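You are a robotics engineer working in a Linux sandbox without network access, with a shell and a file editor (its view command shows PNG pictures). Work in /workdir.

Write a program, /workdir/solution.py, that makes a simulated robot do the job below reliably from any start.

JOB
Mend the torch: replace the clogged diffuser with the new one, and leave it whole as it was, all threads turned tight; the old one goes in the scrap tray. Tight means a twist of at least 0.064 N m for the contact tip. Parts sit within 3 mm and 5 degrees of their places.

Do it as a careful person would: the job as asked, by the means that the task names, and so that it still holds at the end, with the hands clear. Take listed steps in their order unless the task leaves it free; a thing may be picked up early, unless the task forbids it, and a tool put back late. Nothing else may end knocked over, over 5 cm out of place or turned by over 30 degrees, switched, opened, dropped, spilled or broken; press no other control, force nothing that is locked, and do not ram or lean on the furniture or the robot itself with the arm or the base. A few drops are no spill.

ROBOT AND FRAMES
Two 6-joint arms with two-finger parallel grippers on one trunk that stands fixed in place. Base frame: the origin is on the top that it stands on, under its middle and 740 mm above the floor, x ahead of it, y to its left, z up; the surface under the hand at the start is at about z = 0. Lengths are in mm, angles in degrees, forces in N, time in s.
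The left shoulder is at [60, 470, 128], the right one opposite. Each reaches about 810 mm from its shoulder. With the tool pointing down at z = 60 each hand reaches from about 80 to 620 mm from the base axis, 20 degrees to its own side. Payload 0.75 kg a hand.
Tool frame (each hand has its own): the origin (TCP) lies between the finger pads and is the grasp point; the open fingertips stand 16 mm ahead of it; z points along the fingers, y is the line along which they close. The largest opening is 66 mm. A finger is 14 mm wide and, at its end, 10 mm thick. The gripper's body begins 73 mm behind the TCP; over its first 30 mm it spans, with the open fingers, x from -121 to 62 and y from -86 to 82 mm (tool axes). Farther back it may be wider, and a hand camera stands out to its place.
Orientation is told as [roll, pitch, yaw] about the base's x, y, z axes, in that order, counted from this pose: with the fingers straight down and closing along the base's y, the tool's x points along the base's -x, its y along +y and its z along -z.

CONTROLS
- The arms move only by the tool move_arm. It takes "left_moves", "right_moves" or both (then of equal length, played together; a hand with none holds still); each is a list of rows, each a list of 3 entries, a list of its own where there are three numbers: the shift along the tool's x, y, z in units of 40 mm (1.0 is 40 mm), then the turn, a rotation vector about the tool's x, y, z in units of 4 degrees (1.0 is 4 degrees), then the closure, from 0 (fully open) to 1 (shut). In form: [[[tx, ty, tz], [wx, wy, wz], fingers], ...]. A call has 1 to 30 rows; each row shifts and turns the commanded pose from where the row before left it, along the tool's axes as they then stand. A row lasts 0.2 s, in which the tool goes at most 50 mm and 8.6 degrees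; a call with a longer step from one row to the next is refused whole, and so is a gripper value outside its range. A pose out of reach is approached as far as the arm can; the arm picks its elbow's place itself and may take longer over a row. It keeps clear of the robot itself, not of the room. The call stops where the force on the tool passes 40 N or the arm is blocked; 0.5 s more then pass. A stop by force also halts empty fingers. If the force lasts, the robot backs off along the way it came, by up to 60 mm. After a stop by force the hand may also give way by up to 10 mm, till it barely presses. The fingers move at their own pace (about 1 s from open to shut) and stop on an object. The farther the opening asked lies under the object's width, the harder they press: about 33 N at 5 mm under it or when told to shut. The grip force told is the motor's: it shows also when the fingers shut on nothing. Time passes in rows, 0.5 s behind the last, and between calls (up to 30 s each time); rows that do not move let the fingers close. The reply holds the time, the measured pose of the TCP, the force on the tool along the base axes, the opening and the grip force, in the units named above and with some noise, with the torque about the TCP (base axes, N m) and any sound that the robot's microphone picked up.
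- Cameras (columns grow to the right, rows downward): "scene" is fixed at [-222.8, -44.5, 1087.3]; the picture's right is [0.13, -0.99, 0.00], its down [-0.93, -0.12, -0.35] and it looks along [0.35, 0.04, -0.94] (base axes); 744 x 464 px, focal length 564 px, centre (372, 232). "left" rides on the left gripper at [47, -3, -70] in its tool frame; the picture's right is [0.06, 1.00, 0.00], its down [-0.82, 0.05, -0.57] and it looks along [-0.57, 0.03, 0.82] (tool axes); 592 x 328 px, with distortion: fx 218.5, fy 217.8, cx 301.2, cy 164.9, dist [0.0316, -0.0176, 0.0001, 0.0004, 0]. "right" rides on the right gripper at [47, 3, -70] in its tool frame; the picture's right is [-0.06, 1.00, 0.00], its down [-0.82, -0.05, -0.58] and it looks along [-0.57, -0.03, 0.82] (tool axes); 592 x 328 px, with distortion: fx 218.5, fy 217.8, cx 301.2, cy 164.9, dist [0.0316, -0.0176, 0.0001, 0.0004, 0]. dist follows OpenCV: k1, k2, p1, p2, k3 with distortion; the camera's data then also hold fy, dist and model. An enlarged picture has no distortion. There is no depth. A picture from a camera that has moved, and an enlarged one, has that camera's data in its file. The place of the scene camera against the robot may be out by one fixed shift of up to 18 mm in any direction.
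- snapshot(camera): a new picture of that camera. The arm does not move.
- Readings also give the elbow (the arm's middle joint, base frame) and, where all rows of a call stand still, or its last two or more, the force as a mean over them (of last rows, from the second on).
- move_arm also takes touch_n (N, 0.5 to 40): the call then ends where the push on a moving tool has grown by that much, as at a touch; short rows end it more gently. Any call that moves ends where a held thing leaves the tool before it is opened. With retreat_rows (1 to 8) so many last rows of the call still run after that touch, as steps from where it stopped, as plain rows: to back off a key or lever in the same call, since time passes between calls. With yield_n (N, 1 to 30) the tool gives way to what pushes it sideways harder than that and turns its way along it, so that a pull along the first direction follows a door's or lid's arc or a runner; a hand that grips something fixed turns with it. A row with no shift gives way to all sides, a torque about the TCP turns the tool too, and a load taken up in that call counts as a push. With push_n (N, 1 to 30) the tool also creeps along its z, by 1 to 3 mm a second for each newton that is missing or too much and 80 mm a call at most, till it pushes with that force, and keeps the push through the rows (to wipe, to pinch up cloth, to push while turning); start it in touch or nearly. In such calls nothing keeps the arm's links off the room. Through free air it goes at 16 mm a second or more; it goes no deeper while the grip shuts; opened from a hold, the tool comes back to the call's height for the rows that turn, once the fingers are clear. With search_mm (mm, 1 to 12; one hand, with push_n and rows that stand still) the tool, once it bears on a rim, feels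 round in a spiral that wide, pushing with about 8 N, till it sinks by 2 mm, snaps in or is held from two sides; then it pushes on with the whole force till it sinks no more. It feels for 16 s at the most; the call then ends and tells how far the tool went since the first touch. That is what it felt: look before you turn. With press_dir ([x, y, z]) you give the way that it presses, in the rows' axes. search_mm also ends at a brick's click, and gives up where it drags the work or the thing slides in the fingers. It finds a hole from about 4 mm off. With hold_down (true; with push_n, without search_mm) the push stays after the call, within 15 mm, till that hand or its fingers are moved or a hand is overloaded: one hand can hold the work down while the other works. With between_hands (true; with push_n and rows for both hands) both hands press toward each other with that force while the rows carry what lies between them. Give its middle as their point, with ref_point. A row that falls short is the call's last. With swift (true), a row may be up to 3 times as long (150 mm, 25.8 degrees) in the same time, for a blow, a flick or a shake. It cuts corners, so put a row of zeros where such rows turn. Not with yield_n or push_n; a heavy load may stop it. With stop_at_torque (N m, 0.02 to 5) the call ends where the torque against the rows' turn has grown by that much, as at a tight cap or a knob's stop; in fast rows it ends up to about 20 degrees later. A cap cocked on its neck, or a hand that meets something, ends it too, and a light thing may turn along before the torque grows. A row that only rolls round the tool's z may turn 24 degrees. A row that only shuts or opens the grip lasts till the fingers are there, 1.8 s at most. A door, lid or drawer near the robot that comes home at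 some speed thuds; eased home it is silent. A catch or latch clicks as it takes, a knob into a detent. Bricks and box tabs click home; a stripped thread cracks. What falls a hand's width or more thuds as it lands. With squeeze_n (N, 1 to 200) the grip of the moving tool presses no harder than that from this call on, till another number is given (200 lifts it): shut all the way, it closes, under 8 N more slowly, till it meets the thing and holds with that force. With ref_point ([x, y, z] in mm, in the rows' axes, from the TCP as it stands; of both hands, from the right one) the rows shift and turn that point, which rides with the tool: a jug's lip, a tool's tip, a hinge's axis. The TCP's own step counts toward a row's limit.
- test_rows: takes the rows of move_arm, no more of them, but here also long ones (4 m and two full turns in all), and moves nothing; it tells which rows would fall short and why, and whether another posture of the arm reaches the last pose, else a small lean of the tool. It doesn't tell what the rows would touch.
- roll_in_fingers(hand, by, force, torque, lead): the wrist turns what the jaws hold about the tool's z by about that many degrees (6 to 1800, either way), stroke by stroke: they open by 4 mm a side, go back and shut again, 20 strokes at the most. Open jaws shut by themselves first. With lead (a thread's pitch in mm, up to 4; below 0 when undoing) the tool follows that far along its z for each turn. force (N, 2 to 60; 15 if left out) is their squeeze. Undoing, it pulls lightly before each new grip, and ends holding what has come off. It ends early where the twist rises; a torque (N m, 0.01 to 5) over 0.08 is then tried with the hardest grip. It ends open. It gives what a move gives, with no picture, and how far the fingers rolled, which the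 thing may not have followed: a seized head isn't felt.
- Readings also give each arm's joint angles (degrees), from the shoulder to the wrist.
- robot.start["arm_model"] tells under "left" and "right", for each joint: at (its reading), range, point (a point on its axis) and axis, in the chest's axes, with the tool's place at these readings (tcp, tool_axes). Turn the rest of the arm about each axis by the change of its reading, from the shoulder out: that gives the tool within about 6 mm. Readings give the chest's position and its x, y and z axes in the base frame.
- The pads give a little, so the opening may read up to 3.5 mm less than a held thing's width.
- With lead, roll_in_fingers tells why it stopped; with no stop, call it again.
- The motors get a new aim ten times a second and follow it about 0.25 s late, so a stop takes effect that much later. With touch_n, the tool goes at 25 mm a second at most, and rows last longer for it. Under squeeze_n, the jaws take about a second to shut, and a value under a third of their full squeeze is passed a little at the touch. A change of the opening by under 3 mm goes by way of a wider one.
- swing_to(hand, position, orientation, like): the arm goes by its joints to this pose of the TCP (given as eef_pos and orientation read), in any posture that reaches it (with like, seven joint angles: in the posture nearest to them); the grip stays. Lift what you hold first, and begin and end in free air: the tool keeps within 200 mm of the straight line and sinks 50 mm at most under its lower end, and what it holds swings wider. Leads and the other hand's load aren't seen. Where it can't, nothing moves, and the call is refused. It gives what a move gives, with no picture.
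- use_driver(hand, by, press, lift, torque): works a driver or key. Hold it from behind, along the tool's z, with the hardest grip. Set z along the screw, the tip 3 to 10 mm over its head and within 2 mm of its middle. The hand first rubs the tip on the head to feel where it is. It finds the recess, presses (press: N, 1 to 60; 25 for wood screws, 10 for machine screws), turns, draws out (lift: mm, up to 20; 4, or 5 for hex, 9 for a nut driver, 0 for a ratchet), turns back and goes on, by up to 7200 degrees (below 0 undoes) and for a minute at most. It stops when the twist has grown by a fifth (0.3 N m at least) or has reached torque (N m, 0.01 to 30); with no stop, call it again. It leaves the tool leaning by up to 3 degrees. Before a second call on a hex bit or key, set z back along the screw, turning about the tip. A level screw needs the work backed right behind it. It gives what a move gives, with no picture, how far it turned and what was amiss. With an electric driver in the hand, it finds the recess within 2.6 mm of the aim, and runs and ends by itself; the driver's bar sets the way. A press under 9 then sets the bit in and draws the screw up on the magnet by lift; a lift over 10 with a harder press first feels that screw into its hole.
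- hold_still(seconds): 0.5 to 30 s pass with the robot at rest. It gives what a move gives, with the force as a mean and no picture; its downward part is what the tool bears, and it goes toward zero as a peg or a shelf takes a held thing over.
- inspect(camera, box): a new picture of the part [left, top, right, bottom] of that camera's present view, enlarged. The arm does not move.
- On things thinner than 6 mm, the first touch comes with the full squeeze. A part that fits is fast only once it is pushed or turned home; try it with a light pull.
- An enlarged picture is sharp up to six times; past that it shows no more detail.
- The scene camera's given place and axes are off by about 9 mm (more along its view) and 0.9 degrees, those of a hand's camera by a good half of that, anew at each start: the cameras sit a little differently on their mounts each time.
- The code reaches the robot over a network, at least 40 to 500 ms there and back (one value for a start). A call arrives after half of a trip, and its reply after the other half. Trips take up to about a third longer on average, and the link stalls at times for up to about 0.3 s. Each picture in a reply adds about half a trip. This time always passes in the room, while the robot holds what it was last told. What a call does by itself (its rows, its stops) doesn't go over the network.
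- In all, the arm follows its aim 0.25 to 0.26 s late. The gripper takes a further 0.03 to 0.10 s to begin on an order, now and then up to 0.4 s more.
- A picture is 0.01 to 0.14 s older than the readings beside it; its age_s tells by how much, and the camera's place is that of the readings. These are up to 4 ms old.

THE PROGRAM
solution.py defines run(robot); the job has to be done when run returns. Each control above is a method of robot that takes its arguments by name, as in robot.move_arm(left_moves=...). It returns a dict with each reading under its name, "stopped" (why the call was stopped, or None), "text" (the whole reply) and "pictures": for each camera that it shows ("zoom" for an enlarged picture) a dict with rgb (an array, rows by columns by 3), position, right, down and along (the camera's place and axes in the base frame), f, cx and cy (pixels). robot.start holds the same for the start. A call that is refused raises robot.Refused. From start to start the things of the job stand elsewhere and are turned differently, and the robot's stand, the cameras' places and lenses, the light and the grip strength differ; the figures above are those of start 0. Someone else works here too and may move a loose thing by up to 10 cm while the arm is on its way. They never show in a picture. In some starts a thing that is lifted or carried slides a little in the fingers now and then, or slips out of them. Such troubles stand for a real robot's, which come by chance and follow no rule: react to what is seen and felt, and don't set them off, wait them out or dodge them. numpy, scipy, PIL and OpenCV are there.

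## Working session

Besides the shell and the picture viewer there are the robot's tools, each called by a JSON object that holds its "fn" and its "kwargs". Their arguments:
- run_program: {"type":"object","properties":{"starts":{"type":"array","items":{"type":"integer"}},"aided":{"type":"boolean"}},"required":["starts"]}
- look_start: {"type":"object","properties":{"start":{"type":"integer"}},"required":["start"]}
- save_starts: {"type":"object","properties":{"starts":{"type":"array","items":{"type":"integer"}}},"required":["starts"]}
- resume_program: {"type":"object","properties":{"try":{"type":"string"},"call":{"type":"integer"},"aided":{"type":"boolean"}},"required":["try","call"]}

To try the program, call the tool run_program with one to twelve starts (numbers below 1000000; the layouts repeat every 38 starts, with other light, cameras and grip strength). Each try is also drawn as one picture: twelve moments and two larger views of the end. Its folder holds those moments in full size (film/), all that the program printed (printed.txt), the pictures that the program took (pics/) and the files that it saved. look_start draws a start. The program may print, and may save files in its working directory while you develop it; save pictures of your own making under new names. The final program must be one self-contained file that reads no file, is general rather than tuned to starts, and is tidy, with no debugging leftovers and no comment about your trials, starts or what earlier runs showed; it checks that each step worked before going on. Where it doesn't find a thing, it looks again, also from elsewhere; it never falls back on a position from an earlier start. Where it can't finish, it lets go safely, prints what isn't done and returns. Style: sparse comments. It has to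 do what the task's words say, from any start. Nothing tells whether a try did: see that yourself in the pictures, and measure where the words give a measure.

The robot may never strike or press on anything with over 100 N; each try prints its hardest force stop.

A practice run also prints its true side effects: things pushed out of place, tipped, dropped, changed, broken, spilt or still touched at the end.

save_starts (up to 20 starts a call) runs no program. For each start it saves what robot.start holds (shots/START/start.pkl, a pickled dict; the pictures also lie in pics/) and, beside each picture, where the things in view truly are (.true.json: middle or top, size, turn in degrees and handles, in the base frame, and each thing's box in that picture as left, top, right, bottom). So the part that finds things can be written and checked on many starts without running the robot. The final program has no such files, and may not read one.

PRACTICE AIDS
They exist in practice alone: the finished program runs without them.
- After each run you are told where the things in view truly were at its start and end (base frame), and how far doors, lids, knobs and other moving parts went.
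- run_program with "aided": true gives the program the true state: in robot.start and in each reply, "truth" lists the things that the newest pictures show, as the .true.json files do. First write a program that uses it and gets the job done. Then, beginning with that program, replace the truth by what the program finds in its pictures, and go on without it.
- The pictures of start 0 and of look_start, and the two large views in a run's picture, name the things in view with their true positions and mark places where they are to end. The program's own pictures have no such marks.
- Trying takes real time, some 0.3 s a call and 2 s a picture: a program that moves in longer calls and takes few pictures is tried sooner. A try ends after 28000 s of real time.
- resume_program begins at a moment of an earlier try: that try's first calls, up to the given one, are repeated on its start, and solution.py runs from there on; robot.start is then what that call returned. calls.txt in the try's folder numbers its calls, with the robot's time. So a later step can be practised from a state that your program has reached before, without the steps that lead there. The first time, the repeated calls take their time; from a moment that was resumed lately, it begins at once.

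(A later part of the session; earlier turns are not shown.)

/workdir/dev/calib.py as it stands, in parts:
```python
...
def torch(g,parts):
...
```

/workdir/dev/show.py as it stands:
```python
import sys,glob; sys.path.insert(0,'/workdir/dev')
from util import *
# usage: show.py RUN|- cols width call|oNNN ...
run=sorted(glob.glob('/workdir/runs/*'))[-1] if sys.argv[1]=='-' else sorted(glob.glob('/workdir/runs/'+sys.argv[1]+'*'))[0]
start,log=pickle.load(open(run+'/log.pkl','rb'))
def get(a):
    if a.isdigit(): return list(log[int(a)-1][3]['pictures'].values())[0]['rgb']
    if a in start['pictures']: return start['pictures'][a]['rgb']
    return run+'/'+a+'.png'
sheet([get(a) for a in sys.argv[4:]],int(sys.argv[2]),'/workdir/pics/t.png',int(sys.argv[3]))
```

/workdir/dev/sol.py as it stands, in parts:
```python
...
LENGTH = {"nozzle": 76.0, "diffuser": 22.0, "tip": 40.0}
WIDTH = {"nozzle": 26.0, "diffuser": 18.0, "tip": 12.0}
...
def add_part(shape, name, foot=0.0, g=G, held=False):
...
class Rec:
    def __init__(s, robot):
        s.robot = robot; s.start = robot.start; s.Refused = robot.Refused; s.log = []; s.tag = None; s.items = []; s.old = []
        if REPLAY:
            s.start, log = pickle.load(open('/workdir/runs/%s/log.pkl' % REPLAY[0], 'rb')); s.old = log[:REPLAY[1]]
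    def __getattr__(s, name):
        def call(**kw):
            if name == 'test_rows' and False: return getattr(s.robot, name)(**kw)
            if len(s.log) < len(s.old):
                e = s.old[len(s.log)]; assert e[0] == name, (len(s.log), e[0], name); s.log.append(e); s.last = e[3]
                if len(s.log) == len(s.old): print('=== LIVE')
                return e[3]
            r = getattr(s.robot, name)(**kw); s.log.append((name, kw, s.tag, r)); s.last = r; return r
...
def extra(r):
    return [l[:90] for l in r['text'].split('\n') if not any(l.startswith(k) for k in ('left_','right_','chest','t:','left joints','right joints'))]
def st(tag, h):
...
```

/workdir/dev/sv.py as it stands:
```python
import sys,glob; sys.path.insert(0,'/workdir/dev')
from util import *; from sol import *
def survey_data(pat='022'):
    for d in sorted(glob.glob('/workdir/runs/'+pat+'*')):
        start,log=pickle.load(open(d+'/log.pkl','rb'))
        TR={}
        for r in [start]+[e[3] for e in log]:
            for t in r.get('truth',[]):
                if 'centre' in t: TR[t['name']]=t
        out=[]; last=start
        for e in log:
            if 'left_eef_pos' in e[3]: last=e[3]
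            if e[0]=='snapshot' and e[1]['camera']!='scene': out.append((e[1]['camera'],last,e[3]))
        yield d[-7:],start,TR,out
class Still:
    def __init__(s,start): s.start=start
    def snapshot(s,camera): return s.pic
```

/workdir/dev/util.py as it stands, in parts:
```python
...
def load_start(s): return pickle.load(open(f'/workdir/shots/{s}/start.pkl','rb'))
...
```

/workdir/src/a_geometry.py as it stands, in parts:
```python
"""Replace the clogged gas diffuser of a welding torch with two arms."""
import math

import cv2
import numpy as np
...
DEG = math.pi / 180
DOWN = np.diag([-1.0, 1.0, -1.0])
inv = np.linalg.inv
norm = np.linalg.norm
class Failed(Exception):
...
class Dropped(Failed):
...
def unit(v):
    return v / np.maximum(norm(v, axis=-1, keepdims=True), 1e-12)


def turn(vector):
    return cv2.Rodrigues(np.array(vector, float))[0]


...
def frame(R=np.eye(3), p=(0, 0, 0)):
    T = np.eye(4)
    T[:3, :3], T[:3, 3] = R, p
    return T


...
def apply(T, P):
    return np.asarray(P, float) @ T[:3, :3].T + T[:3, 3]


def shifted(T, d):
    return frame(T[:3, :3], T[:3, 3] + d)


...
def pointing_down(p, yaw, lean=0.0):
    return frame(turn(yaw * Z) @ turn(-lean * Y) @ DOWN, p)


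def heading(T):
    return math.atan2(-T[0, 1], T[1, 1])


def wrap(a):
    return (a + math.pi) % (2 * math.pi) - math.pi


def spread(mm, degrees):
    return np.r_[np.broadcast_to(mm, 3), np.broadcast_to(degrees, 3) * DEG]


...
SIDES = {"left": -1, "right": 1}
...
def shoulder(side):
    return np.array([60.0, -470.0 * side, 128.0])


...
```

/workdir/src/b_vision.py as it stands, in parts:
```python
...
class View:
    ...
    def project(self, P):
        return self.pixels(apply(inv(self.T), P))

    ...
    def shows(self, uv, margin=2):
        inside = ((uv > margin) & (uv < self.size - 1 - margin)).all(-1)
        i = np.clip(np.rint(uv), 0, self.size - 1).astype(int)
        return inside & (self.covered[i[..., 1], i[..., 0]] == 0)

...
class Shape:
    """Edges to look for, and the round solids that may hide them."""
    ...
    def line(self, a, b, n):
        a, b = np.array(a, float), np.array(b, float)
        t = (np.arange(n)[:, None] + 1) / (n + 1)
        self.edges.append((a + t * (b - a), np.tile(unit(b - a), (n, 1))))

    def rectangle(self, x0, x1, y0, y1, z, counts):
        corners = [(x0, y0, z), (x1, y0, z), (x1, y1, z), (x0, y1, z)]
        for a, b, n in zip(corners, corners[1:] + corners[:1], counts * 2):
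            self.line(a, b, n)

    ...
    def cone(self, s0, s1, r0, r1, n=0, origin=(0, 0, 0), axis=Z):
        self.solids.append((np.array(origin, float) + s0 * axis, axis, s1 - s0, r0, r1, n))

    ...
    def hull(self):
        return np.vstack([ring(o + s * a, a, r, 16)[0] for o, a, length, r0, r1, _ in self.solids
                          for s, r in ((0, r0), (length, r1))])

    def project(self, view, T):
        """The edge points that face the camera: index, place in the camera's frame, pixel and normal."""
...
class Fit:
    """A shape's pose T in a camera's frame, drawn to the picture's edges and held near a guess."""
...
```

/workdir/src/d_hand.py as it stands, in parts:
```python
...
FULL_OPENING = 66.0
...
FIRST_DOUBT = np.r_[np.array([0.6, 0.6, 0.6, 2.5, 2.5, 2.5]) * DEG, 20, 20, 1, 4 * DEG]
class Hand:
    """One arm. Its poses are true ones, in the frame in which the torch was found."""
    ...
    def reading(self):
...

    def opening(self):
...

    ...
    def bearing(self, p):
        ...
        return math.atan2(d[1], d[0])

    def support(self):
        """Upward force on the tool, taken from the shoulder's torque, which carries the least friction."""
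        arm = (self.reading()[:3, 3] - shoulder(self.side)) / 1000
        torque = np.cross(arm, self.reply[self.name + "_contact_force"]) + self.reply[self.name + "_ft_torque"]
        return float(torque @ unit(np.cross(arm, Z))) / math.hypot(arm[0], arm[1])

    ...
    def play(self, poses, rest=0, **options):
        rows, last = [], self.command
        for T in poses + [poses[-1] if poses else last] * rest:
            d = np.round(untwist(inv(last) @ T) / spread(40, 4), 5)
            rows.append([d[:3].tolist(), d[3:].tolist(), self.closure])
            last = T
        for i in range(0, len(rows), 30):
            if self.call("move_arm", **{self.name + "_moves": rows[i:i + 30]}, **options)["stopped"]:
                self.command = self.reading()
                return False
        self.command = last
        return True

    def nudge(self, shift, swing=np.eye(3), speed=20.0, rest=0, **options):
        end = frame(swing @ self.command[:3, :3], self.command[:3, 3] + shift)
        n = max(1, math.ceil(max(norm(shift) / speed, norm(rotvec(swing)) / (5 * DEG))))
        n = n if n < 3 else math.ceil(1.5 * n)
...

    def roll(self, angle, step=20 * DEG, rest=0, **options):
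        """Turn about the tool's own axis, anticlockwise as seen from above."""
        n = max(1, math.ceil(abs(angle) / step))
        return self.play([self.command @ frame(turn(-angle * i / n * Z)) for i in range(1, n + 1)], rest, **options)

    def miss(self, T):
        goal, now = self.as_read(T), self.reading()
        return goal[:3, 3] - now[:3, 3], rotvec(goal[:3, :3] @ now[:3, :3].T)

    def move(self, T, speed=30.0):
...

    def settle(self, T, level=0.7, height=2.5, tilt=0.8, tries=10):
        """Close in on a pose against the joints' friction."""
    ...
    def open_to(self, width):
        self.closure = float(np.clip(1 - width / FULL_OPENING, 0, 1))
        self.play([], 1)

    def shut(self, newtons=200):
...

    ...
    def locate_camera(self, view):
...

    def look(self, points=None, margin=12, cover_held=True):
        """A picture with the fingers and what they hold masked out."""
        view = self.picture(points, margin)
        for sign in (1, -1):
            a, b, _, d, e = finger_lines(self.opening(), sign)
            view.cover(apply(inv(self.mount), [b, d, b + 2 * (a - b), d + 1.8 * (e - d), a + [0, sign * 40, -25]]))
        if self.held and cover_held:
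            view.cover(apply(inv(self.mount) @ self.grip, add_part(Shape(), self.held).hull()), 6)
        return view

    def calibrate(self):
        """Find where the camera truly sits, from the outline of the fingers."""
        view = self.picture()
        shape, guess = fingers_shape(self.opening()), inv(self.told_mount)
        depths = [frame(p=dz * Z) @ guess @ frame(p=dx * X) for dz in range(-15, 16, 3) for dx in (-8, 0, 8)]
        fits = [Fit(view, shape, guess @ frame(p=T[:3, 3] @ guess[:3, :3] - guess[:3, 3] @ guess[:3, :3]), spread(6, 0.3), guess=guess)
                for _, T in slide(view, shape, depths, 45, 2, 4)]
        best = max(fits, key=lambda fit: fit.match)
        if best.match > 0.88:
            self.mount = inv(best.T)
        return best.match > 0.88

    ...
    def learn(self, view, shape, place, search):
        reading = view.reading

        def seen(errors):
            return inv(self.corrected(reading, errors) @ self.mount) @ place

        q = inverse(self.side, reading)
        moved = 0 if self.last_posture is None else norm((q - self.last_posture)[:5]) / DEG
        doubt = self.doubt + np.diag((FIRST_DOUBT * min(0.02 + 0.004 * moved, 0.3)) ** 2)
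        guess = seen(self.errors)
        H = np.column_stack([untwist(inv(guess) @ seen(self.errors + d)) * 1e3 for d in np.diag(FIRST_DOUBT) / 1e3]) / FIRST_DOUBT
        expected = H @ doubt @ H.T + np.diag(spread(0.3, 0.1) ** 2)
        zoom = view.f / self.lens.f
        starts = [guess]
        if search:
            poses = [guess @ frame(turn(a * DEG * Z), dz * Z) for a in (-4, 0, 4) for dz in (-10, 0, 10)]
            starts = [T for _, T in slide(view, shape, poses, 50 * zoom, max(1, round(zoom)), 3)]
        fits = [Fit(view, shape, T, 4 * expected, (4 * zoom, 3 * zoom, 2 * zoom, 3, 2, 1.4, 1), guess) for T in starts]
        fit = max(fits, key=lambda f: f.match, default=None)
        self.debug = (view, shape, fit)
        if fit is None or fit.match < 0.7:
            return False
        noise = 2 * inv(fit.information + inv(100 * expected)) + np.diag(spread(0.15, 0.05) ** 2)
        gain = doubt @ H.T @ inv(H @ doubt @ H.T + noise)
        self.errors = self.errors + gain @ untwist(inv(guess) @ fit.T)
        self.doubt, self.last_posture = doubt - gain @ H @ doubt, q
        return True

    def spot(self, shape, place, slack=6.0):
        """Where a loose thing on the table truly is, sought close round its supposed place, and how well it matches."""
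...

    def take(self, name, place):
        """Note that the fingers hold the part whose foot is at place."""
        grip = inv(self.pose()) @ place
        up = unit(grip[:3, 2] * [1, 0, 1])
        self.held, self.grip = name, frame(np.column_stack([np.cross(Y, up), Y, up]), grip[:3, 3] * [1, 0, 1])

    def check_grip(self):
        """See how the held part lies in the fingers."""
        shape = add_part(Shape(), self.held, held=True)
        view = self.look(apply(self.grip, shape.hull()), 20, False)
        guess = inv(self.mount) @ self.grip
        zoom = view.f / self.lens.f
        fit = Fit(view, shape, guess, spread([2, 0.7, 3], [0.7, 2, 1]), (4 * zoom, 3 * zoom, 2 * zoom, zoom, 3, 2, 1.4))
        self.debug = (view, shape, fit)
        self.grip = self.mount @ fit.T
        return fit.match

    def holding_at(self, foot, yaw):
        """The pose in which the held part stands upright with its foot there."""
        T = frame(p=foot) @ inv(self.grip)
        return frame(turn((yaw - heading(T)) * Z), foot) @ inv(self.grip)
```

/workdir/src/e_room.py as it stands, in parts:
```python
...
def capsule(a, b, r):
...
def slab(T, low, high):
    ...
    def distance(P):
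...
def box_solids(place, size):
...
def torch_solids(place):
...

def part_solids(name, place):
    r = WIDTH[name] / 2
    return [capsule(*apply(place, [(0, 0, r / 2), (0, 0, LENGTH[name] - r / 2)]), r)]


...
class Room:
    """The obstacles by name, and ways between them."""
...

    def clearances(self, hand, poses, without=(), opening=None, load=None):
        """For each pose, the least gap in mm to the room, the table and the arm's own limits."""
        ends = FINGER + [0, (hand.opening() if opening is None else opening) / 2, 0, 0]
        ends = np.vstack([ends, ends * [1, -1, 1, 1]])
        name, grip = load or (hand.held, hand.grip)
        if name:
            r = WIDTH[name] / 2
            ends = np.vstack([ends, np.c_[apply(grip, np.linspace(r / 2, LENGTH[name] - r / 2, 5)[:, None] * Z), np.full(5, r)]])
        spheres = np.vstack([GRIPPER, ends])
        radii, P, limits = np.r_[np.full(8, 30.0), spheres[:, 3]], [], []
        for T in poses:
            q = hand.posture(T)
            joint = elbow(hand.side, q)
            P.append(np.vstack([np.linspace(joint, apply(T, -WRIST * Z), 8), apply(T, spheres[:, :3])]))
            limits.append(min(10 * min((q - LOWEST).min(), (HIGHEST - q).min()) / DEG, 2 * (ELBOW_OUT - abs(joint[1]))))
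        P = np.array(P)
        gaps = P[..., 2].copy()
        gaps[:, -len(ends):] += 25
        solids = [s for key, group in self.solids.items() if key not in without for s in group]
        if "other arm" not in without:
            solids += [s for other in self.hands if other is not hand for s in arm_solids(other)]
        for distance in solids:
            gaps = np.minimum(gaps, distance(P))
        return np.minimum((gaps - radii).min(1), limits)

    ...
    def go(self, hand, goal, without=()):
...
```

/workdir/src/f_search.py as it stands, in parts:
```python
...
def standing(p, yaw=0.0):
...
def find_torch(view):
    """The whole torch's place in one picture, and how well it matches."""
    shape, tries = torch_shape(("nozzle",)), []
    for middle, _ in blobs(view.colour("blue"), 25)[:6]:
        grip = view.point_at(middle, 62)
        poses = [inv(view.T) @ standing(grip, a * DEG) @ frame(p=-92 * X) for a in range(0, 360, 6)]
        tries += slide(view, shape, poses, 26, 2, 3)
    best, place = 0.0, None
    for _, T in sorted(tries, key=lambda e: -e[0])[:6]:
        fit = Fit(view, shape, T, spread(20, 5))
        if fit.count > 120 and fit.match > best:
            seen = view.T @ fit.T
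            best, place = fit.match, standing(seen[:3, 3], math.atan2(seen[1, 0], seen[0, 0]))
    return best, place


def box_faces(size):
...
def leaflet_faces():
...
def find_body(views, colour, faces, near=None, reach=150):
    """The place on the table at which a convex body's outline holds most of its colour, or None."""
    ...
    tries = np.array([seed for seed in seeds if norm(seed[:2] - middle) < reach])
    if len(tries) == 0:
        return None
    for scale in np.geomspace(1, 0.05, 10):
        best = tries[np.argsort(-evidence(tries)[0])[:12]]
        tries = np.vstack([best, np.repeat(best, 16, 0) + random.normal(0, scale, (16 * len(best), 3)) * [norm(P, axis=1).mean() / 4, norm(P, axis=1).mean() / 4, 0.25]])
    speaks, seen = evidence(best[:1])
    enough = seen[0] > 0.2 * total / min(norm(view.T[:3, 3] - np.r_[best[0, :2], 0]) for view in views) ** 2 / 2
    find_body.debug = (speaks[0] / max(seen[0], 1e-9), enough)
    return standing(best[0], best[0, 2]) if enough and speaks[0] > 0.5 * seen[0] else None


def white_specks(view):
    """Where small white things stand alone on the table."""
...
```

```bash
cd /workdir && cat > src/c_models.py <<'E'
# ---------------------------------------------------------------- the things, in mm

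# seat: height of the foot on the torch; grip: height of the grasp over the foot; opening: of the fingers round it.
Part = namedtuple("Part", "name seat length width grip opening")
NOZZLE = Part("nozzle", 125.0, 76.0, 26.0, 53.0, 46.0)
TIP = Part("contact tip", 159.0, 40.0, 12.0, 29.0, 24.0)
OLD = Part("clogged diffuser", 145.0, 22.0, 18.0, 21.0, 38.0)
NEW = OLD._replace(name="new diffuser")
POST_TOP, PITCH, THREAD = 166.7, 1.0, 4.0
TRAY, BLOCK, LEAFLET = np.array([[130.0, 100, 30], [60, 40, 16], [420, 193, 265]])
KNEE, HANDLE = 98.3 * Z, turn(24.1 * DEG * Y) @ X


def part_shape(part, foot=0.0, shape=None):
    s, o = shape or Shape(), foot * Z
    top = o + part.length * Z
    if part is NOZZLE:
        s.cone(0, 60, 13, 13, 16, o)
        s.cone(60, 76, 13, 10.2, 5, o)
        circles = [(o, 13, 40), (top, 10.2, 30), (top, 8.5, 30)]
    elif part is TIP:
        s.cone(0, 8, 2.8, 2.8, 4, o)
        s.cone(8, 22.2, 6, 6, 0, o)
        s.cone(22.2, 30, 6, 6, 5, o)
        s.cone(30, 40, 6, 3.7, 6, o)
        circles = [(top, 3.7, 24)]
    else:
        s.cone(0, 22, 8.9, 8.9, 10, o)
        circles = [(o, 8.9, 30), (top, 8.9, 30), (top, 6, 20)]
    for circle in circles:
        s.circle(*circle)
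    return s


def held_shape(part):
    """Between the fingers the tip's hexagon has a known turn, with its flats toward y."""
    s = part_shape(part)
    if part is TIP:
        corners = 7 * np.array([[math.cos(a), math.sin(a), 0] for a in np.arange(7) * 60 * DEG])
        for a, b in zip(corners, corners[1:]):
            s.line(a + 8 * Z, b + 8 * Z, 6)
            s.line(a + 22.2 * Z, b + 22.2 * Z, 6)
            s.line(a + 8 * Z, a + 22.2 * Z, 6)
    return s


def torch_shape(fitted):
    """The torch on its plate: the origin is under the post and x runs toward the handle."""
    s = Shape()
    s.rectangle(-29, 148.3, -43.8, 43.8, 8, (30, 15))
    s.rectangle(9.85, 80, 24.7, 41.1, 8.3, (16, 5))
    for x in (-14.9, 134.7):
        for y in (-31.9, 31.9):
            s.circle((x, y, 9), 7.7, 14)
            s.cone(9, 14, 5.5, 5.5, 0, (x, y, 0))
    for start, end, r, n in ((8, 42, 8.9, 6), (42, 58, 15, 0), (58, 84, 18.6, 8), (84, 112, 24.7, 8), (112, 147, 18.6, 8)):
        s.cone(start, end, r, r, n, KNEE, HANDLE)
    for along in (84, 112):
        s.circle(KNEE + along * HANDLE, 24.7, 30, HANDLE)
    s.cone(8, 50, 20, 20, 0, (90, 0, 0))
    s.cone(92, 117.3, 9, 9)
    s.cone(117.3, 125, 12.85, 12.85, 3)
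    s.circle(117.3 * Z, 12.85, 30)
    if NOZZLE in fitted:
        return part_shape(NOZZLE, NOZZLE.seat, s)
    s.cone(125, 143.5, 9.65, 9.65, 8)
    s.circle(125 * Z, 9.65, 24)
    if OLD in fitted or NEW in fitted:
        part_shape(NEW, NEW.seat, s)
    else:
        s.circle(145 * Z, 8.4, 24)
        s.cone(145, POST_TOP, 4.63, 4.63, 8)
    if TIP in fitted:
        return part_shape(TIP, TIP.seat, s)
    s.circle(POST_TOP * Z, 4.63, 24)
    s.circle(POST_TOP * Z, 3.3, 20)
    return s


def finger_lines(opening, sign):
    """A finger's outline as the hand's camera sees it: near edge, end and far edge, in the tool's frame."""
    corners = np.array([[13.6, 14.7, -14.9], [7.5, 1.6, 15.1], [7.5, 0, 15.1], [-2.3, 0, 15.1], [-16.9, 4.05, -24.9]])
    return (corners + [0, opening / 2, 0]) * [1, sign, 1]


def fingers_shape(opening):
    s = Shape()
    for sign in (1, -1):
        a, b, c, d, e = finger_lines(opening, sign)
        s.line(b, a, 14)
        s.line(c, d, 6)
        s.line(d, e, 14)
    return s


E
python3 - <<'E'
p='/workdir/src/a_geometry.py'; s=open(p).read()
s=s.replace("import math\n","import math\nfrom collections import namedtuple\n")
open(p,'w').write(s)
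p='/workdir/src/e_room.py'; s=open(p).read()
s=s.replace('''def part_solids(name, place):
    r = WIDTH[name] / 2
    return [capsule(*apply(place, [(0, 0, r / 2), (0, 0, LENGTH[name] - r / 2)]), r)]''','''def part_solids(part, place):
    r = part.width / 2
    return [capsule(*apply(place, [r / 2 * Z, (part.length - r / 2) * Z]), r)]''')
s=s.replace('''        name, grip = load or (hand.held, hand.grip)
        if name:
            r = WIDTH[name] / 2
            ends = np.vstack([ends, np.c_[apply(grip, np.linspace(r / 2, LENGTH[name] - r / 2, 5)[:, None] * Z), np.full(5, r)]])''','''        if hand.held:
            r = hand.held.width / 2
            ends = np.vstack([ends, np.c_[apply(hand.grip, np.linspace(r / 2 * Z, (hand.held.length - r / 2) * Z, 5)), np.full(5, r)]])''')
s=s.replace(", opening=None, load=None)",", opening=None)")
open(p,'w').write(s)
p='/workdir/src/f_search.py'; s=open(p).read()
s=s.replace('torch_shape(("nozzle",))','torch_shape([NOZZLE])').replace("    find_body.debug = (speaks[0] / max(seen[0], 1e-9), enough)\n","").replace("speaks[0] > 0.5 * seen[0]","speaks[0] > 0.3 * seen[0]")
open(p,'w').write(s)

p='/workdir/src/d_hand.py'; s=open(p).read()
s=s.replace("add_part(Shape(), self.held).hull()","part_shape(self.held).hull()").replace("        self.debug = (view, shape, fit)\n","")
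s=s.replace('''        for i in range(0, len(rows), 30):
            if self.call("move_arm", **{self.name + "_moves": rows[i:i + 30]}, **options)["stopped"]:
                self.command = self.reading()
                return False
        self.command = last
        return True
''','''        for i in range(0, len(rows), 30):
            stopped = self.call("move_arm", **{self.name + "_moves": rows[i:i + 30]}, **options)["stopped"]
            self.command = self.reading() if stopped else (poses + [last] * rest)[min(i + 30, len(rows)) - 1]
            if self.held and self.opening() < self.held.width / 2:
                part, self.held = self.held, None
                raise Dropped(part)
            if stopped:
                return False
        return True
''')
a=s.index('    def roll(self'); b=s.index('    def miss(self')
s=s[:a]+'''    def roll(self, angle, step=20 * DEG, rest=0, **options):
        """Turn anticlockwise, as seen from above, about the held part's axis or else the tool's."""
        axis, step = (self.grip, min(step, 8 * DEG)) if self.held else (frame(DOWN), step)
        n = max(1, math.ceil(abs(angle) / step))
        return self.play([self.command @ axis @ frame(turn(angle * i / n * Z)) @ inv(axis) for i in range(1, n + 1)], rest, **options)

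'''+s[b:]
s=s.replace('''        self.closure = float(np.clip(1 - width / FULL_OPENING, 0, 1))
''','''        self.held, self.closure = None, float(np.clip(1 - width / FULL_OPENING, 0, 1))
''')
s=s.replace('''    def support(self):''','''    def foot(self):
        return (self.pose() @ self.grip)[:3, 3]

    def torque(self):
        return float(np.dot(self.reply[self.name + "_ft_torque"], Z))

    def support(self):''')
a=s.index('    def take(self'); b=s.index('    def holding_at(self')
s=s[:a]+'''    def take(self, part, place):
        """Note that the fingers hold the part whose foot is at place."""
        grip = inv(self.pose()) @ place
        up = unit(grip[:3, 2] * [1, 0, 1])
        self.held, self.grip = part, frame(np.column_stack([np.cross(Y, up), Y, up]), grip[:3, 3] * [1, 0, 1])

    def check_grip(self):
        """See how the held part lies in the fingers; gives how far its foot has moved there, or None."""
        shape = held_shape(self.held)
        view = self.look(apply(self.grip, shape.hull()), 24, False)
        guess, zoom = inv(self.mount) @ self.grip, view.f / self.lens.f
        widths = (4 * zoom, 3 * zoom, 2 * zoom, zoom, 3, 2, 1.4)
        fit = Fit(view, shape, guess, spread([2, 0.7, 3], [0.7, 2, 1]), widths)
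        if fit.match < 0.6:
            return None
        before, self.grip = self.grip, self.mount @ fit.T
        return norm(before[:3, 3] - self.grip[:3, 3])

'''+s[b:]
open(p,'w').write(s)
E
cat > src/g_bench.py <<'E'
# ---------------------------------------------------------------- what is on the bench

BODIES = {"tray": ("red", box_faces(TRAY), tray_solids), "block": ("wood", box_faces(BLOCK), lambda place: box_solids(place, BLOCK)),
          "leaflet": ("white", leaflet_faces(), leaflet_solids)}


class Bench:
    """Finds the things, and keeps the room's obstacles in step with them."""

    def __init__(self, hands, room):
        self.hands, self.room = hands, room
        self.torch, self.fitted, self.places, self.views = None, [], {}, []

    def axis(self, height):
        return apply(self.torch, height * Z)

    def set_fitted(self, parts):
        self.fitted = parts
        top = max([POST_TOP] + [part.seat + part.length for part in parts])
        self.room.solids["post"] = [capsule(self.axis(95), self.axis(top - 8), 13)]

    def note(self, thing, place):
        self.places[thing] = place
        if place is None:
            self.room.solids.pop(thing, None)
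        else:
            self.room.solids[thing] = BODIES[thing][2](place) if thing in BODIES else part_solids(thing, place)

    def tour(self, hand, x=120.0):
        """Wide pictures from high over the hand's half of the bench."""
        views, s = [], hand.side
        for y, yaw, lean in ((225, 80, -12), (120, 85, 0), (140, 45, 0), (140, 125, 0)):
            pose = pointing_down((x, -y * s, 312), yaw * s * DEG, lean * DEG)
            if self.room.clearances(hand, [pose])[0] > 10:
                self.room.go(hand, pose)
                hand.play([], 2)
                if hand.mount is hand.told_mount:
                    hand.calibrate()
                views.append(hand.look())
        return views

    def stand_by(self, hand):
        self.room.go(hand, pointing_down((250, -290 * hand.side, 325), 45 * hand.side * DEG))

    def survey(self):
        self.room.solids["unseen"] = [slab(frame(), (-400, -340, 0), (600, 340, 262))]
        seen, best = {hand: [] for hand in self.hands}, (0, None)
        for hand in self.hands:
            if abs(hand.pose()[1, 3]) < 280:
                self.stand_by(hand)
        for x in (120.0, 200.0, 70.0):
            for hand in self.hands:
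                views = self.tour(hand, x)
                self.stand_by(hand)
                seen[hand] += views
                if best[0] < 0.85:
                    best = max([best] + [find_torch(view) for view in views[:2]], key=lambda found: found[0])
            if best[0] > 0.72 and all(hand.mount is not hand.told_mount for hand in self.hands) and self.register(seen, best[1]):
                self.views = [view for views in seen.values() for view in views]
                for name, (colour, faces, _) in BODIES.items():
                    self.note(name, find_body(self.views, colour, faces))
                self.note(NEW, self.new_diffuser_in(self.views))
                if self.places["tray"] is not None and self.places[NEW] is not None:
                    if self.places["leaflet"] is not None:
                        del self.room.solids["unseen"]
                    else:
                        self.room.solids.pop("unseen")
                    return
        raise Failed("the torch, the scrap tray or the new diffuser was not found")

    def register(self, seen, torch):
        """Tie both arms to the torch, and put the torch where they agree that it is."""
        for hand, views in seen.items():
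            hand.errors, hand.doubt = np.zeros(10), np.diag(FIRST_DOUBT ** 2)
            if not any([hand.learn(view, torch_shape([NOZZLE]), torch, True) for view in views]):
                return False
        mean = np.mean([hand.errors for hand in self.hands], 0)
        back = inv(standing(mean[6:8], mean[9]))
        for hand, views in seen.items():
            hand.errors[6:] = np.r_[apply(back, hand.errors[6:9]), hand.errors[9] - mean[9]]
            for view in views:
                hand.locate_camera(view)
        self.torch = back @ torch
        self.room.solids["torch"] = torch_solids(self.torch)
        self.set_fitted([OLD, TIP, NOZZLE])
        return True

    def new_diffuser_in(self, views):
        """The white speck on which most pictures agree."""
        specks = np.array([p for view in views for p in white_specks(view) if self.room.gap_at(p + 8 * Z, (NEW,)) > 6]).reshape(-1, 3)
        agree = norm(specks[:, None] - specks, axis=2) < 10
        if len(specks) == 0 or agree.sum(1).max() < 2:
            return None
        return standing(specks[agree[agree.sum(1).argmax()]].mean(0))

    def bare_table(self, points):
        """How far round each point the table was seen bare."""
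        cells = np.stack(np.meshgrid(np.arange(-400, 600, 5.0), np.arange(-500, 500, 5.0), [0.0], indexing="ij"), -1)[:, :, 0]
        bare = np.zeros(cells.shape[:2], bool)
        for view in self.views:
            uv = view.project(cells)
            i = np.clip(np.rint(uv), 0, view.size - 1).astype(int)
            bare |= view.shows(uv) & view.colour("green")[i[..., 1], i[..., 0]]
        room = 5 * cv2.distanceTransform(cv2.medianBlur(np.pad(bare.astype(np.uint8), 1), 3), cv2.DIST_L2, 5)
        i = np.clip(np.rint((np.array(points)[:, :2] - cells[0, 0, :2]) / 5).astype(int) + 1, 0, len(room) - 1)
        return room[i[:, 0], i[:, 1]]

    def sight(self, hand):
        shape = torch_shape(self.fitted)
        if not (hand.sight(shape, self.torch) or hand.sight(shape, self.torch, True)):
            raise Failed(f"the {hand.name} hand lost sight of the torch")

    def height_over_seat(self, hand, part):
        """How far a part on the torch stands over its seat, as seen; None if it is not seen there."""
        shape, place = part_shape(part), shifted(self.torch, part.seat * Z)
        view = hand.look(apply(inv(hand.pose()) @ place, shape.hull()), 20)
        zoom = view.f / hand.lens.f
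        fits = [Fit(view, shape, inv(view.T) @ shifted(place, up * Z), spread([0.2, 0.2, 4], 0.3), (2 * zoom, zoom, 3, 2, 1.4, 1))
                for up in range(0, 22, 3)]
        fit = max(fits, key=lambda f: f.match)
        return (view.T @ fit.T)[2, 3] - place[2, 3] if fit.match > 0.55 else None


E
cat > src/h_job.py <<'E'
# ---------------------------------------------------------------- the job

STROKE = 120 * DEG
TIGHT = 0.2


class Job:
    def __init__(self, robot):
        self.hands = [Hand(robot, name) for name in SIDES]
        self.room = Room(self.hands)
        self.bench = Bench(self.hands, self.room)

    # choosing poses

    def best_pose(self, hand, options, without, opening=None):
        """Of (penalty, poses) pairs, the poses with the most room, and that room."""
        rooms = [min(self.room.clearances(hand, poses, without, opening)) for _, poses in options]
        i = int(np.argmax([min(room, 30) - penalty for room, (penalty, _) in zip(rooms, options)]))
        return options[i][1][0], rooms[i]

    def over_torch(self, hand, pose_at, rise, opening=None, sweep=0.0):
        """The pose at the torch, among all headings, from which the hand can rise and turn most freely."""
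        natural = hand.bearing(self.bench.axis(0))
        turns = np.linspace(0, sweep, 9) if sweep else [0]
        options = [(abs(a + sweep / 2) * 5, [shifted(pose_at(natural + a + t), up * Z) for t in turns for up in (0, rise / 2, rise)])
                   for a in np.arange(-90, 91, 10) * DEG - sweep / 2]
        pose, room = self.best_pose(hand, options, ("post", "other arm"), opening)
        if room < 3:
            raise Failed(f"the {hand.name} hand has no room at the torch")
        return pose

    def grasp_on_table(self, hand, part, foot, leans=(0, 12, 24, 36, -12)):
        options = [(abs(a) / 16 + abs(lean) / 3, [pointing_down(foot + (part.grip + up) * Z, hand.bearing(foot) + a * DEG, lean * DEG) for up in (0, 30, 60)])
                   for lean in leans for a in range(-120, 121, 15)]
        return self.best_pose(hand, options, (part, "other arm"), part.opening)

    def free_spot(self, hand, part):
        """A place on the table for a part, roomy and out of the way."""
        spots = [shoulder(hand.side) * [1, 1, 0] + r * turn(a * hand.side * DEG * Z) @ X for r in range(280, 480, 25) for a in range(40, 141, 5)]
        bare = self.bench.bare_table(spots)
        rooms = self.room.clearances(hand, [pointing_down(p + (part.grip + 10) * Z, hand.bearing(p)) for p in spots], ("other arm",), part.opening)
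        others = [place[:3, 3] for thing, place in self.bench.places.items() if place is not None and thing not in BODIES]
        apart = [min([200] + [norm(p - other) for other in others]) for p in spots]
        away = norm(spots - self.bench.axis(0), axis=1)
        i = np.argmax(np.minimum(bare, 90) + 2 * np.minimum(rooms, 35) + 0.4 * np.array(apart) - 0.05 * away)
        if bare[i] < 30 or rooms[i] < 8:
            raise Failed(f"there is no free place for the {part.name}")
        return spots[i]

    def make_way(self, hand):
        """Wait where the other hand has room for its work."""
        work = [self.bench.axis(0)] + [place[:3, 3] for thing, place in self.bench.places.items() if place is not None and thing in (NEW, TIP)]
        spots = [shoulder(hand.side) * [1, 1, 0] + 290 * turn(a * hand.side * DEG * Z) @ X + z * Z for a in range(15, 146, 10) for z in (130, 220, 315)]
        poses = [pointing_down(p, hand.bearing(p)) for p in spots]
        apart = np.array([min(norm((p - w)[:2]) for w in work) for p in spots])
        score = 2 * np.minimum(self.room.clearances(hand, poses), 35) + np.minimum(apart, 285) - 0.1 * norm(spots - hand.pose()[:3, 3], axis=1)
        if hand.held:
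            score += 0.7 * np.minimum(self.bench.bare_table(spots), 80) - 0.15 * np.array(spots)[:, 2]
        self.room.go(hand, poses[np.argmax(score)])

    # handling

    def grip(self, hand, part, place):
        if abs(hand.shut() - (part.width - 1)) > 3:
            hand.open_to(part.opening)
            hand.nudge(60 * Z)
            raise Failed(f"the {hand.name} hand did not get hold of the {part.name}")
        hand.take(part, place)

    def reach_down(self, hand, part, grasp):
        """Bring the open fingers round a part on the torch."""
        above = shifted(grasp, (part.length - part.grip + 36) * Z)
        hand.open_to(part.opening)
        self.room.go(hand, above)
        self.bench.sight(hand)
        hand.settle(above, 1.2, 5)
        hand.move(grasp, 15)
        hand.settle(grasp)
        self.bench.sight(hand)
        hand.settle(grasp)

    def lift_off(self, hand, part, rise):
        hand.nudge(rise * Z, speed=9)
        self.bench.set_fitted([p for p in self.bench.fitted if p is not part])
        if hand.check_grip() is None:
            raise Failed(f"the {part.name} is not seen in the fingers")

    def pull_off(self, hand, part):
        rise = max(POST_TOP if part is OLD else 0, TIP.seat + TIP.length if part is NOZZLE else 0) - part.seat + 24
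        grasp = self.over_torch(hand, lambda yaw: pointing_down(self.bench.axis(part.seat + part.grip), yaw), rise, part.opening)
        self.reach_down(hand, part, grasp)
        self.grip(hand, part, shifted(self.bench.torch, part.seat * Z))
        self.lift_off(hand, part, rise)

    def lower(self, hand, target, force, steer=0.5):
        """Take the held part straight down until it bears with that force; gives how far over the target it is."""
        drag = max(hand.support(), 1500 / norm((target - shoulder(hand.side))[:2]))
        for _ in range(60):
            before = hand.foot()
            miss = target - before
            step = float(np.clip(-miss[2] / 3, 3, 6))
            hand.nudge(steer * miss * [1, 1, 0] - step * Z, rest=1)
            if hand.support() > drag + force or hand.foot()[2] < target[2] - 6:
                break
        return hand.foot()[2] - target[2]

    def set_down(self, hand, foot, yaw):
        part = hand.held
        self.room.go(hand, hand.holding_at(foot + 45 * Z, yaw))
        hand.check_grip()
        hand.move(hand.holding_at(foot + 12 * Z, yaw), 15)
        hand.settle(hand.holding_at(foot + 9 * Z, yaw), 2, 4, 1)
        self.lower(hand, foot, 2.0, 0)
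        place = frame(p=np.r_[hand.foot()[:2], foot[2]])
        hand.open_to(part.opening)
        hand.nudge((part.length - part.grip + 50) * Z, speed=12)
        seen, match = hand.spot(part_shape(part), place)
        self.bench.note(part, frame(p=np.r_[seen[:2, 3], foot[2]]) if match > 0.6 else place)
        return match > 0.6

    def park(self, hand):
        foot = self.free_spot(hand, hand.held)
        self.set_down(hand, foot, hand.bearing(foot))

    def scrap(self, hand):
        for height in (170, 90):
            for _ in range(3):
                tray = self.bench.places["tray"]
                foot = tray[:3, 3] + 4 * Z
                options = [(abs(a) / 16, [hand.holding_at(foot + up * Z, hand.bearing(foot) + a * DEG) for up in (0, 45, 90)]) for a in range(-90, 91, 15)]
                yaw = heading(self.best_pose(hand, options, (), OLD.opening)[0])
                self.room.go(hand, hand.holding_at(foot + height * Z, yaw))
                seen = find_body([hand.look()], *BODIES["tray"][:2], tray[:3, 3])
                if seen is None:
                    raise Failed("the scrap tray is not seen")
                self.bench.note("tray", seen)
                if norm(seen[:3, 3] - tray[:3, 3]) < 20:
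                    break
        self.set_down(hand, self.bench.places["tray"][:3, 3] + 4 * Z, yaw)

    def fetch(self, hand, part):
        shape = part_shape(part)
        hand.open_to(part.opening)
        foot = self.bench.places[part][:3, 3]
        grasp, room = self.grasp_on_table(hand, part, foot)
        if room < 3:
            raise Failed(f"the {hand.name} hand has no room to pick up the {part.name}")
        for up in (60 + part.length - part.grip, 30 + part.length - part.grip, 0):
            pose = frame(grasp[:3, :3], foot + (part.grip + up) * Z)
            if up > 55 + part.length - part.grip:
                self.room.go(hand, pose)
            else:
                hand.move(pose, 15)
                hand.settle(pose, 0.7 if up == 0 else 2, 2 if up == 0 else 5)
            seen, match = hand.spot(shape, frame(p=foot), 6 if up == 0 else 12)
            if match < 0.65:
                raise Failed(f"the {part.name} is not where it was")
            foot = np.r_[seen[:2, 3], 0]
        hand.settle(frame(grasp[:3, :3], foot + part.grip * Z), 1.0, 2.5)
        self.grip(hand, part, frame(p=foot))
        self.bench.note(part, None)
        hand.nudge(45 * Z, speed=12)
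        hand.check_grip()

    def insert(self, hand, mouth, end, yaw, force):
        """Thread the held part onto the torch from the height mouth down to the height end."""
        axis = self.bench.axis
        self.room.go(hand, hand.holding_at(axis(mouth + 30), yaw))
        for nudge in [np.zeros(3)] + [1.1 * turn(a * DEG * Z) @ X for a in (0, 180, 90, 270)]:
            self.bench.sight(hand)
            hand.check_grip()
            hand.move(hand.holding_at(axis(mouth + 9), yaw), 10)
            hand.settle(hand.holding_at(axis(mouth + 7), yaw), 1, 3, 0.6)
            self.bench.sight(hand)
            hand.settle(hand.holding_at(axis(mouth + 5) + nudge, yaw), 0.4, 3, 0.6)
            if self.lower(hand, axis(end) + nudge, force) < 2:
                return
            hand.move(hand.holding_at(axis(mouth + 18), yaw), 8)
        raise Failed(f"the {hand.held.name} does not go on")

    def slip_on(self, hand, mouth, force):
        part = hand.held
        pose = self.over_torch(hand, lambda yaw: hand.holding_at(self.bench.axis(part.seat), yaw), mouth - part.seat + 30, part.opening)
        self.insert(hand, mouth, part.seat, heading(pose), force)
        hand.open_to(part.opening)
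        hand.nudge((part.length - part.grip + 40) * Z, speed=12)
        self.bench.set_fitted(self.bench.fitted + [part])
        self.bench.sight(hand)
        height = self.bench.height_over_seat(hand, part)
        if height is None or height > 2:
            raise Failed(f"the {part.name} is not home")

    # the thread

    def comes_free(self, hand):
        before = hand.reading()[2, 3]
        hand.nudge(10 * Z, speed=5, rest=2)
        if hand.reading()[2, 3] - before > 3:
            return True
        hand.nudge(-10 * Z)
        return False

    def stroke_start(self, hand):
        """The heading at the clockwise end of the strokes."""
        return heading(self.over_torch(hand, lambda yaw: pointing_down(self.bench.axis(TIP.seat + TIP.grip), yaw), 45, TIP.opening, STROKE))

    def unscrew(self, hand):
        yaw = self.stroke_start(hand)
        self.reach_down(hand, TIP, pointing_down(self.bench.axis(TIP.seat + TIP.grip), yaw))
        for stroke in range(24):
            out = min(stroke * PITCH * STROKE / (2 * math.pi), THREAD)
            hand.settle(pointing_down(self.bench.axis(TIP.seat + TIP.grip + out), yaw), 1.2, 2.0, 1.5)
            if not 9 < hand.shut() < 15:
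                raise Failed("the fingers missed the contact tip")
            hand.roll(STROKE, rest=1)
            before = hand.pose()[2, 3]
            if self.comes_free(hand):
                hand.take(TIP, shifted(self.bench.torch, (TIP.seat + THREAD + hand.pose()[2, 3] - before) * Z))
                return self.lift_off(hand, TIP, 24)
            hand.open_to(TIP.opening)
            hand.roll(-STROKE)
        raise Failed("the contact tip does not come out")

    def screw_in(self, hand):
        yaw = self.stroke_start(hand) + STROKE
        for _ in range(3):
            self.insert(hand, POST_TOP, TIP.seat + THREAD, yaw, 3.0)
            hand.roll(-STROKE, rest=1)
            if not self.comes_free(hand):
                break
            hand.nudge(25 * Z)
        else:
            raise Failed("the contact tip's thread does not take")
        self.bench.set_fitted(self.bench.fitted + [TIP])
        for stroke in range(1, 24):
            hand.open_to(TIP.opening)
            hand.roll(wrap(yaw - heading(hand.pose()) - STROKE / 2) + STROKE / 2)
            out = max(THREAD - stroke * PITCH * STROKE / (2 * math.pi), 0)
            hand.settle(pointing_down(self.bench.axis(TIP.seat + TIP.grip + out), yaw), 1.2, 2.0, 1.5)
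            if not 9 < hand.shut() < 15:
                raise Failed("the fingers missed the contact tip")
            if not hand.roll(-STROKE, 10 * DEG, stop_at_torque=0.1) and self.tighten(hand):
                break
        else:
            raise Failed("the contact tip does not get tight")
        hand.open_to(TIP.opening)
        hand.nudge(45 * Z, speed=12)
        self.bench.sight(hand)
        height = self.bench.height_over_seat(hand, TIP)
        if height is None or height > 2:
            raise Failed("the contact tip is not home")

    def tighten(self, hand):
        for _ in range(16):
            hand.roll(-2 * DEG, rest=3)
            if hand.torque() > TIGHT:
                return True
        return False

    def mend(self):
        bench = self.bench
        bench.survey()
        tray = bench.places["tray"][:3, 3]
        fitter, holder = sorted(self.hands, key=lambda hand: norm(shoulder(hand.side) - tray))
        self.pull_off(holder, NOZZLE)
        self.park(holder)
        self.unscrew(holder)
        self.make_way(holder)
        self.pull_off(fitter, OLD)
        self.scrap(fitter)
        self.fetch(fitter, NEW)
        self.slip_on(fitter, POST_TOP, 5.0)
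        self.make_way(fitter)
        self.screw_in(holder)
        self.fetch(holder, NOZZLE)
        self.slip_on(holder, TIP.seat + TIP.length, 20.0)
        self.make_way(holder)


def run(robot):
    Job(robot).mend()
E
python3 - <<'E'
p='/workdir/src/e_room.py'; s=open(p).read()
s=s.replace('''    def clearances(self''','''    def gap_at(self, P, without=()):
        return np.min([distance(P) for key, group in self.solids.items() if key not in without + ("unseen",) for distance in group], 0)

    def clearances(self''')
open(p,'w').write(s)
p='/workdir/src/g_bench.py'; s=open(p).read()
s=s.replace('''                    if self.places["leaflet"] is not None:
                        del self.room.solids["unseen"]
                    else:
                        self.room.solids.pop("unseen")
''','''                    del self.room.solids["unseen"]
''')
open(p,'w').write(s)
E
cat > dev/dbg.py <<'E'
import pickle, functools
np.set_printoptions(precision=1, suppress=True, linewidth=250)
REPLAY = None
class Rec:
    def __init__(s, robot):
        s.robot = robot; s.start = robot.start; s.Refused = robot.Refused; s.log = []; s.tag = None; s.old = []; s.last = robot.start
        if REPLAY:
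            s.start, log = pickle.load(open('/workdir/runs/%s/log.pkl' % REPLAY[0], 'rb')); s.old = log[:REPLAY[1]]
        DBG['rec'] = s; s.truth = {}
    def __getattr__(s, name):
        def call(**kw):
            if len(s.log) < len(s.old):
                e = s.old[len(s.log)]; assert e[0] == name, (len(s.log), e[0], name); r = e[3]
                if len(s.log) + 1 == len(s.old): print('=== LIVE')
            else: r = getattr(s.robot, name)(**kw)
            s.log.append((name, kw, s.tag, r)); s.last = r
            for t in r.get('truth', []):
                if 'centre' in t: s.truth[t['name'][:3]] = t
            if name == 'move_arm' and extra(r): print('  ' * DBG['depth'] + '#%d' % len(s.log), extra(r))
            return r
        return call
    def save(s):
        pickle.dump((s.start, s.log), open('log.pkl', 'wb'))
DBG = dict(depth=0, fits=[], rec=None, save=True)
def truth(r, names=('new', 'con', 'ste', 'clo')):
    return ' '.join('%s%s/%d' % (t['name'][:3], [int(v) for v in t['centre']], t['tilt']) for t in r.get('truth', []) if 'centre' in t and t['name'][:3] in names).replace(', ', ',')
def extra(r):
    return [l[:110] for l in r['text'].split('\n') if not any(l.startswith(k) for k in ('left_','right_','chest','t:','left joints','right joints'))]
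def state(h):
    T = h.pose()
    return '%s %s yaw %.0f tilt %s sup %.1f tz %.2f w %.1f%s' % (h.name[0], T[:3,3], math.degrees(heading(T)), np.degrees(T[:2,2]), h.support(), h.torque(), h.opening(), ' foot %s' % h.foot() if h.held else '')
def st(tag, h): print('#%d' % len(h.robot.log), tag, state(h))
def overlay(view, shape, fit, name):
    im = cv2.convertScaleAbs(view.img, alpha=1.2); im[view.covered > 0] = im[view.covered > 0] // 2 + np.uint8([0, 0, 30])
    if fit is not None:
        for u in shape.project(view, fit.T)[2]:
            if abs(u).max() < 2000: cv2.circle(im, (int(u[0]*16), int(u[1]*16)), 12, (255,255,0), -1, cv2.LINE_AA, 4)
    cv2.imwrite(name, im[..., ::-1])
_fit_init = Fit.__init__
def _fit(self, view, shape, *a, **k):
    _fit_init(self, view, shape, *a, **k); DBG['fits'].append((view, shape, self))
Fit.__init__ = _fit
def short(v):
    if isinstance(v, Hand): return v.name[0]
    if isinstance(v, Part): return v.name
    if isinstance(v, np.ndarray): return '%s@%.0f' % (v[:3,3], math.degrees(heading(v)) if v[2,2] < -0.3 else math.degrees(math.atan2(v[1,0], v[0,0]))) + ('/%.0f' % math.degrees(math.acos(min(1, abs(v[2,2])))) if abs(v[2,2]) < .999 else '') if v.shape == (4,4) else str(v)
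    if isinstance(v, (float, np.floating)): return '%.2f' % v
    if isinstance(v, (tuple, list)): return '(' + ','.join(short(x) for x in v[:6]) + ')'
    if isinstance(v, (bool, np.bool_, int, str, type(None))): return str(v)
    return '.'
def trace(cls, names, enter=False):
    for name in names.split():
        if not hasattr(cls, name): continue
        def make(f, name):
            @functools.wraps(f)
            def g(self, *a, **k):
                rec = DBG['rec']; pad = '  ' * DBG['depth']; n0 = len(rec.log) if rec else 0
                if enter: print(pad + '#%d > %s(%s) t=%.0f' % (n0, name, ','.join(short(x) for x in a), max([h.reply['t'] for h in getattr(self, 'hands', [self])])))
                DBG['depth'] += 1; DBG['fits'] = []
                try: r = f(self, *a, **k)
                except Exception as e: print(pad + '#%d %s raised %r' % (len(rec.log), name, e)); raise
                finally: DBG['depth'] -= 1
                if not enter:
                    h = self if isinstance(self, Hand) else next((x for x in a if isinstance(x, Hand)), None); m = ''
                    if DBG['fits']:
                        v, sh, fit = max(DBG['fits'], key=lambda e: e[2].match); m = 'm%.2f/%d ' % (fit.match, fit.count); DBG['fits'] = []
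                        if DBG['save']: overlay(v, sh, fit, 'o%03d.jpg' % len(rec.log))
                        m += truth(rec.last)
                    if name == 'check_grip' and h.held: m += ' grip %s %s' % (h.grip[:3,3], np.degrees(h.grip[:2,2]))
                    print(pad + '#%d %s%s = %s | %s %s' % (len(rec.log), name, '(%s)' % ','.join(short(x) for x in a) if name == 'note' else '', short(r), state(h) if h and name not in QUIET else '', m))
                return r
            return g
        setattr(cls, name, make(getattr(cls, name), name))
QUIET = ('note', 'route', 'over_torch', 'grasp_on_table', 'free_spot', 'check_grip', 'calibrate', 'height_over_seat')
trace(Hand, 'sight spot check_grip calibrate')
trace(Room, 'route'); trace(Bench, 'note height_over_seat'); trace(Bench, 'survey', True)
trace(Job, 'pull_off park unscrew make_way scrap fetch slip_on screw_in insert set_down', True)
trace(Job, 'over_torch grasp_on_table free_spot grip lower tighten comes_free')
E
cat > dev/runexp.py <<'E'
main = run
def exp(robot): main(robot)
def run(robot):
    import sys, traceback
    robot = Rec(robot); out = sys.stdout; sys.stdout = open('out.txt', 'w')
    try: exp(robot)
    except Exception as e: traceback.print_exc(file=sys.stdout); out.write('EXC %r\n' % e)
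    finally: robot.save(); sys.stdout.close(); sys.stdout = out
E
echo "" > dev/e0.py; sed -i "s/return run+'\/'+a+'.png'/return run+'\/'+a+'.jpg'/" dev/show.py; dev/build.sh dev/e0.py
cat > dev/t2.py <<'E'
from sv import *
L=pickle.load(open('/workdir/dev/layouts.pkl','rb'))
L[1]['new diffuser']=([224,89,11],0)
DBG['rec']=type('R',(),dict(log=[],last={}))
import io,contextlib
for s in range(38):
    l=L[s]; g=lambda k:next((v for n,v in l.items() if n.startswith(k)),None)
    if g('new') is None: continue
    with contextlib.redirect_stdout(io.StringIO()):
        J=Job(Still(load_start(s))); B=J.bench; c,y=g('steel'); B.torch=standing(c,-y*DEG); J.room.solids['torch']=torch_solids(B.torch); B.set_fitted([])
        for k,n in (('scrap','tray'),('tip b','block'),('leaf','leaflet')):
            if g(k): B.note(n,standing(g(k)[0],g(k)[1]*DEG))
        D,T=J.hands[::-1] if y<0 else J.hands; p=np.array(g('new')[0])*[1,1,0]
        a=J.grasp_on_table(D,NEW,p); b=J.grasp_on_table(T,NEW,p); ys=J.stroke_start(T)
        rm=min(J.room.clearances(T,[pointing_down(B.axis(188),ys+t) for t in np.linspace(0,STROKE,13)],('post','other arm'),24))
    print(s,short(a),short(b),'%.0f %.0f'%(np.degrees(ys),rm))
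E
cd dev; time python3 t2.py
```

```text
0 ([  74. -202.   21.]@162,30.00) ([  74. -202.   21.]@-74/36,11.02) -140 63
1 ([224.  89.  21.]@164,6.04) ([224.  89.  21.]@-172,4.13) -140 63
2 ([  94. -147.   21.]@99,27.42) ([  94. -147.   21.]@-87/12,29.78) -140 63
3 ([ 109. -104.   21.]@7/12,23.76) ([ 109. -104.   21.]@-160,18.80) -140 63
4 ([ 85. -76.  21.]@101/24,23.47) ([ 85. -76.  21.]@-87,15.78) -140 63
5 ([192. 221.  21.]@-32,30.00) ([192. 221.  21.]@94/36,14.18) 24 33
6 ([  47. -165.   21.]@77,30.00) ([  47. -165.   21.]@-91/24,29.96) -140 63
7 ([156.  76.  21.]@14,30.00) ([156.  76.  21.]@20,30.00) 24 33
8 ([  14. -104.   21.]@67/36,30.54) ([  14. -104.   21.]@-80,8.61) -140 63
9 ([  25. -229.   21.]@98,30.00) ([  25. -229.   21.]@-108/36,30.54) -140 63
10 ([206. 150.  21.]@-65,30.00) ([206. 150.  21.]@77/24,29.96) 31 5
11 ([246. -34.  21.]@-70,30.00) ([246. -34.  21.]@67,30.00) 24 33
12 ([ 49. -88.  21.]@122/36,30.54) ([ 49. -88.  21.]@-31/12,17.51) -140 63
13 ([ 106. -137.   21.]@172,26.62) ([ 106. -137.   21.]@-41/12,15.04) -140 63
14 ([139.  12.  21.]@-5/12,25.40) ([139.  12.  21.]@6/12,26.11) 31 5
16 ([135.  42.  21.]@-5,30.00) ([135.  42.  21.]@67,30.00) 11 12
17 ([  29. -205.   21.]@97,30.00) ([  29. -205.   21.]@-108/36,30.54) -140 63
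18 ([201. -28.  21.]@-74,30.00) ([201. -28.  21.]@72,30.00) 11 12
19 ([117. -84.  21.]@127/24,22.22) ([117. -84.  21.]@-69,16.19) -140 63
20 ([183.   1.  21.]@30/12,29.21) ([183.   1.  21.]@30/12,28.94) 24 33
21 ([  99. -141.   21.]@158,27.27) ([  99. -141.   21.]@-41/12,21.09) -140 63
22 ([158.  31.  21.]@-92,30.00) ([158.  31.  21.]@79,30.00) 11 12
23 ([189.  57.  21.]@-73,30.00) ([189.  57.  21.]@76,30.00) 31 5
24 ([  79. -231.   21.]@85,30.00) ([  79. -231.   21.]@-88/36,30.54) -140 63
25 ([   7. -141.   21.]@144,30.00) ([   7. -141.   21.]@-125/12,23.52) -140 63
26 ([156.  32.  21.]@12,30.00) ([156.  32.  21.]@49,29.94) 31 5
27 ([ 25. -96.  21.]@125/36,26.62) ([ 25. -96.  21.]@-34,9.62) -140 63
28 ([  -1. -102.   21.]@54/36,28.01) ([  -1. -102.   21.]@-81,3.86) -140 63
29 ([244. 101.  21.]@-63,30.00) ([244. 101.  21.]@72/12,29.78) 24 33
30 ([174. -16.  21.]@-32,30.00) ([174. -16.  21.]@31,30.00) 31 5
31 ([225.  66.  21.]@178/24,26.28) ([225.  66.  21.]@-173/24,24.17) -140 63
32 ([164. -27.  21.]@-18,30.00) ([164. -27.  21.]@32,30.00) 31 5
33 ([ 109. -106.   21.]@7/12,24.58) ([ 109. -106.   21.]@-55,16.11) -140 63
34 ([  65. -258.   21.]@149/12,26.37) ([  65. -258.   21.]@-90,-45.65) -140 63
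35 ([  72. -228.   21.]@177,30.00) ([  72. -228.   21.]@-74/36,6.00) -140 63
36 ([141.  12.  21.]@-5/12,27.44) ([141.  12.  21.]@5/12,28.13) 31 5
37 ([217. -32.  21.]@-28,30.00) ([217. -32.  21.]@40,30.00) 24 33
real	0m26.304s
user	0m22.974s
sys	0m0.821s
```

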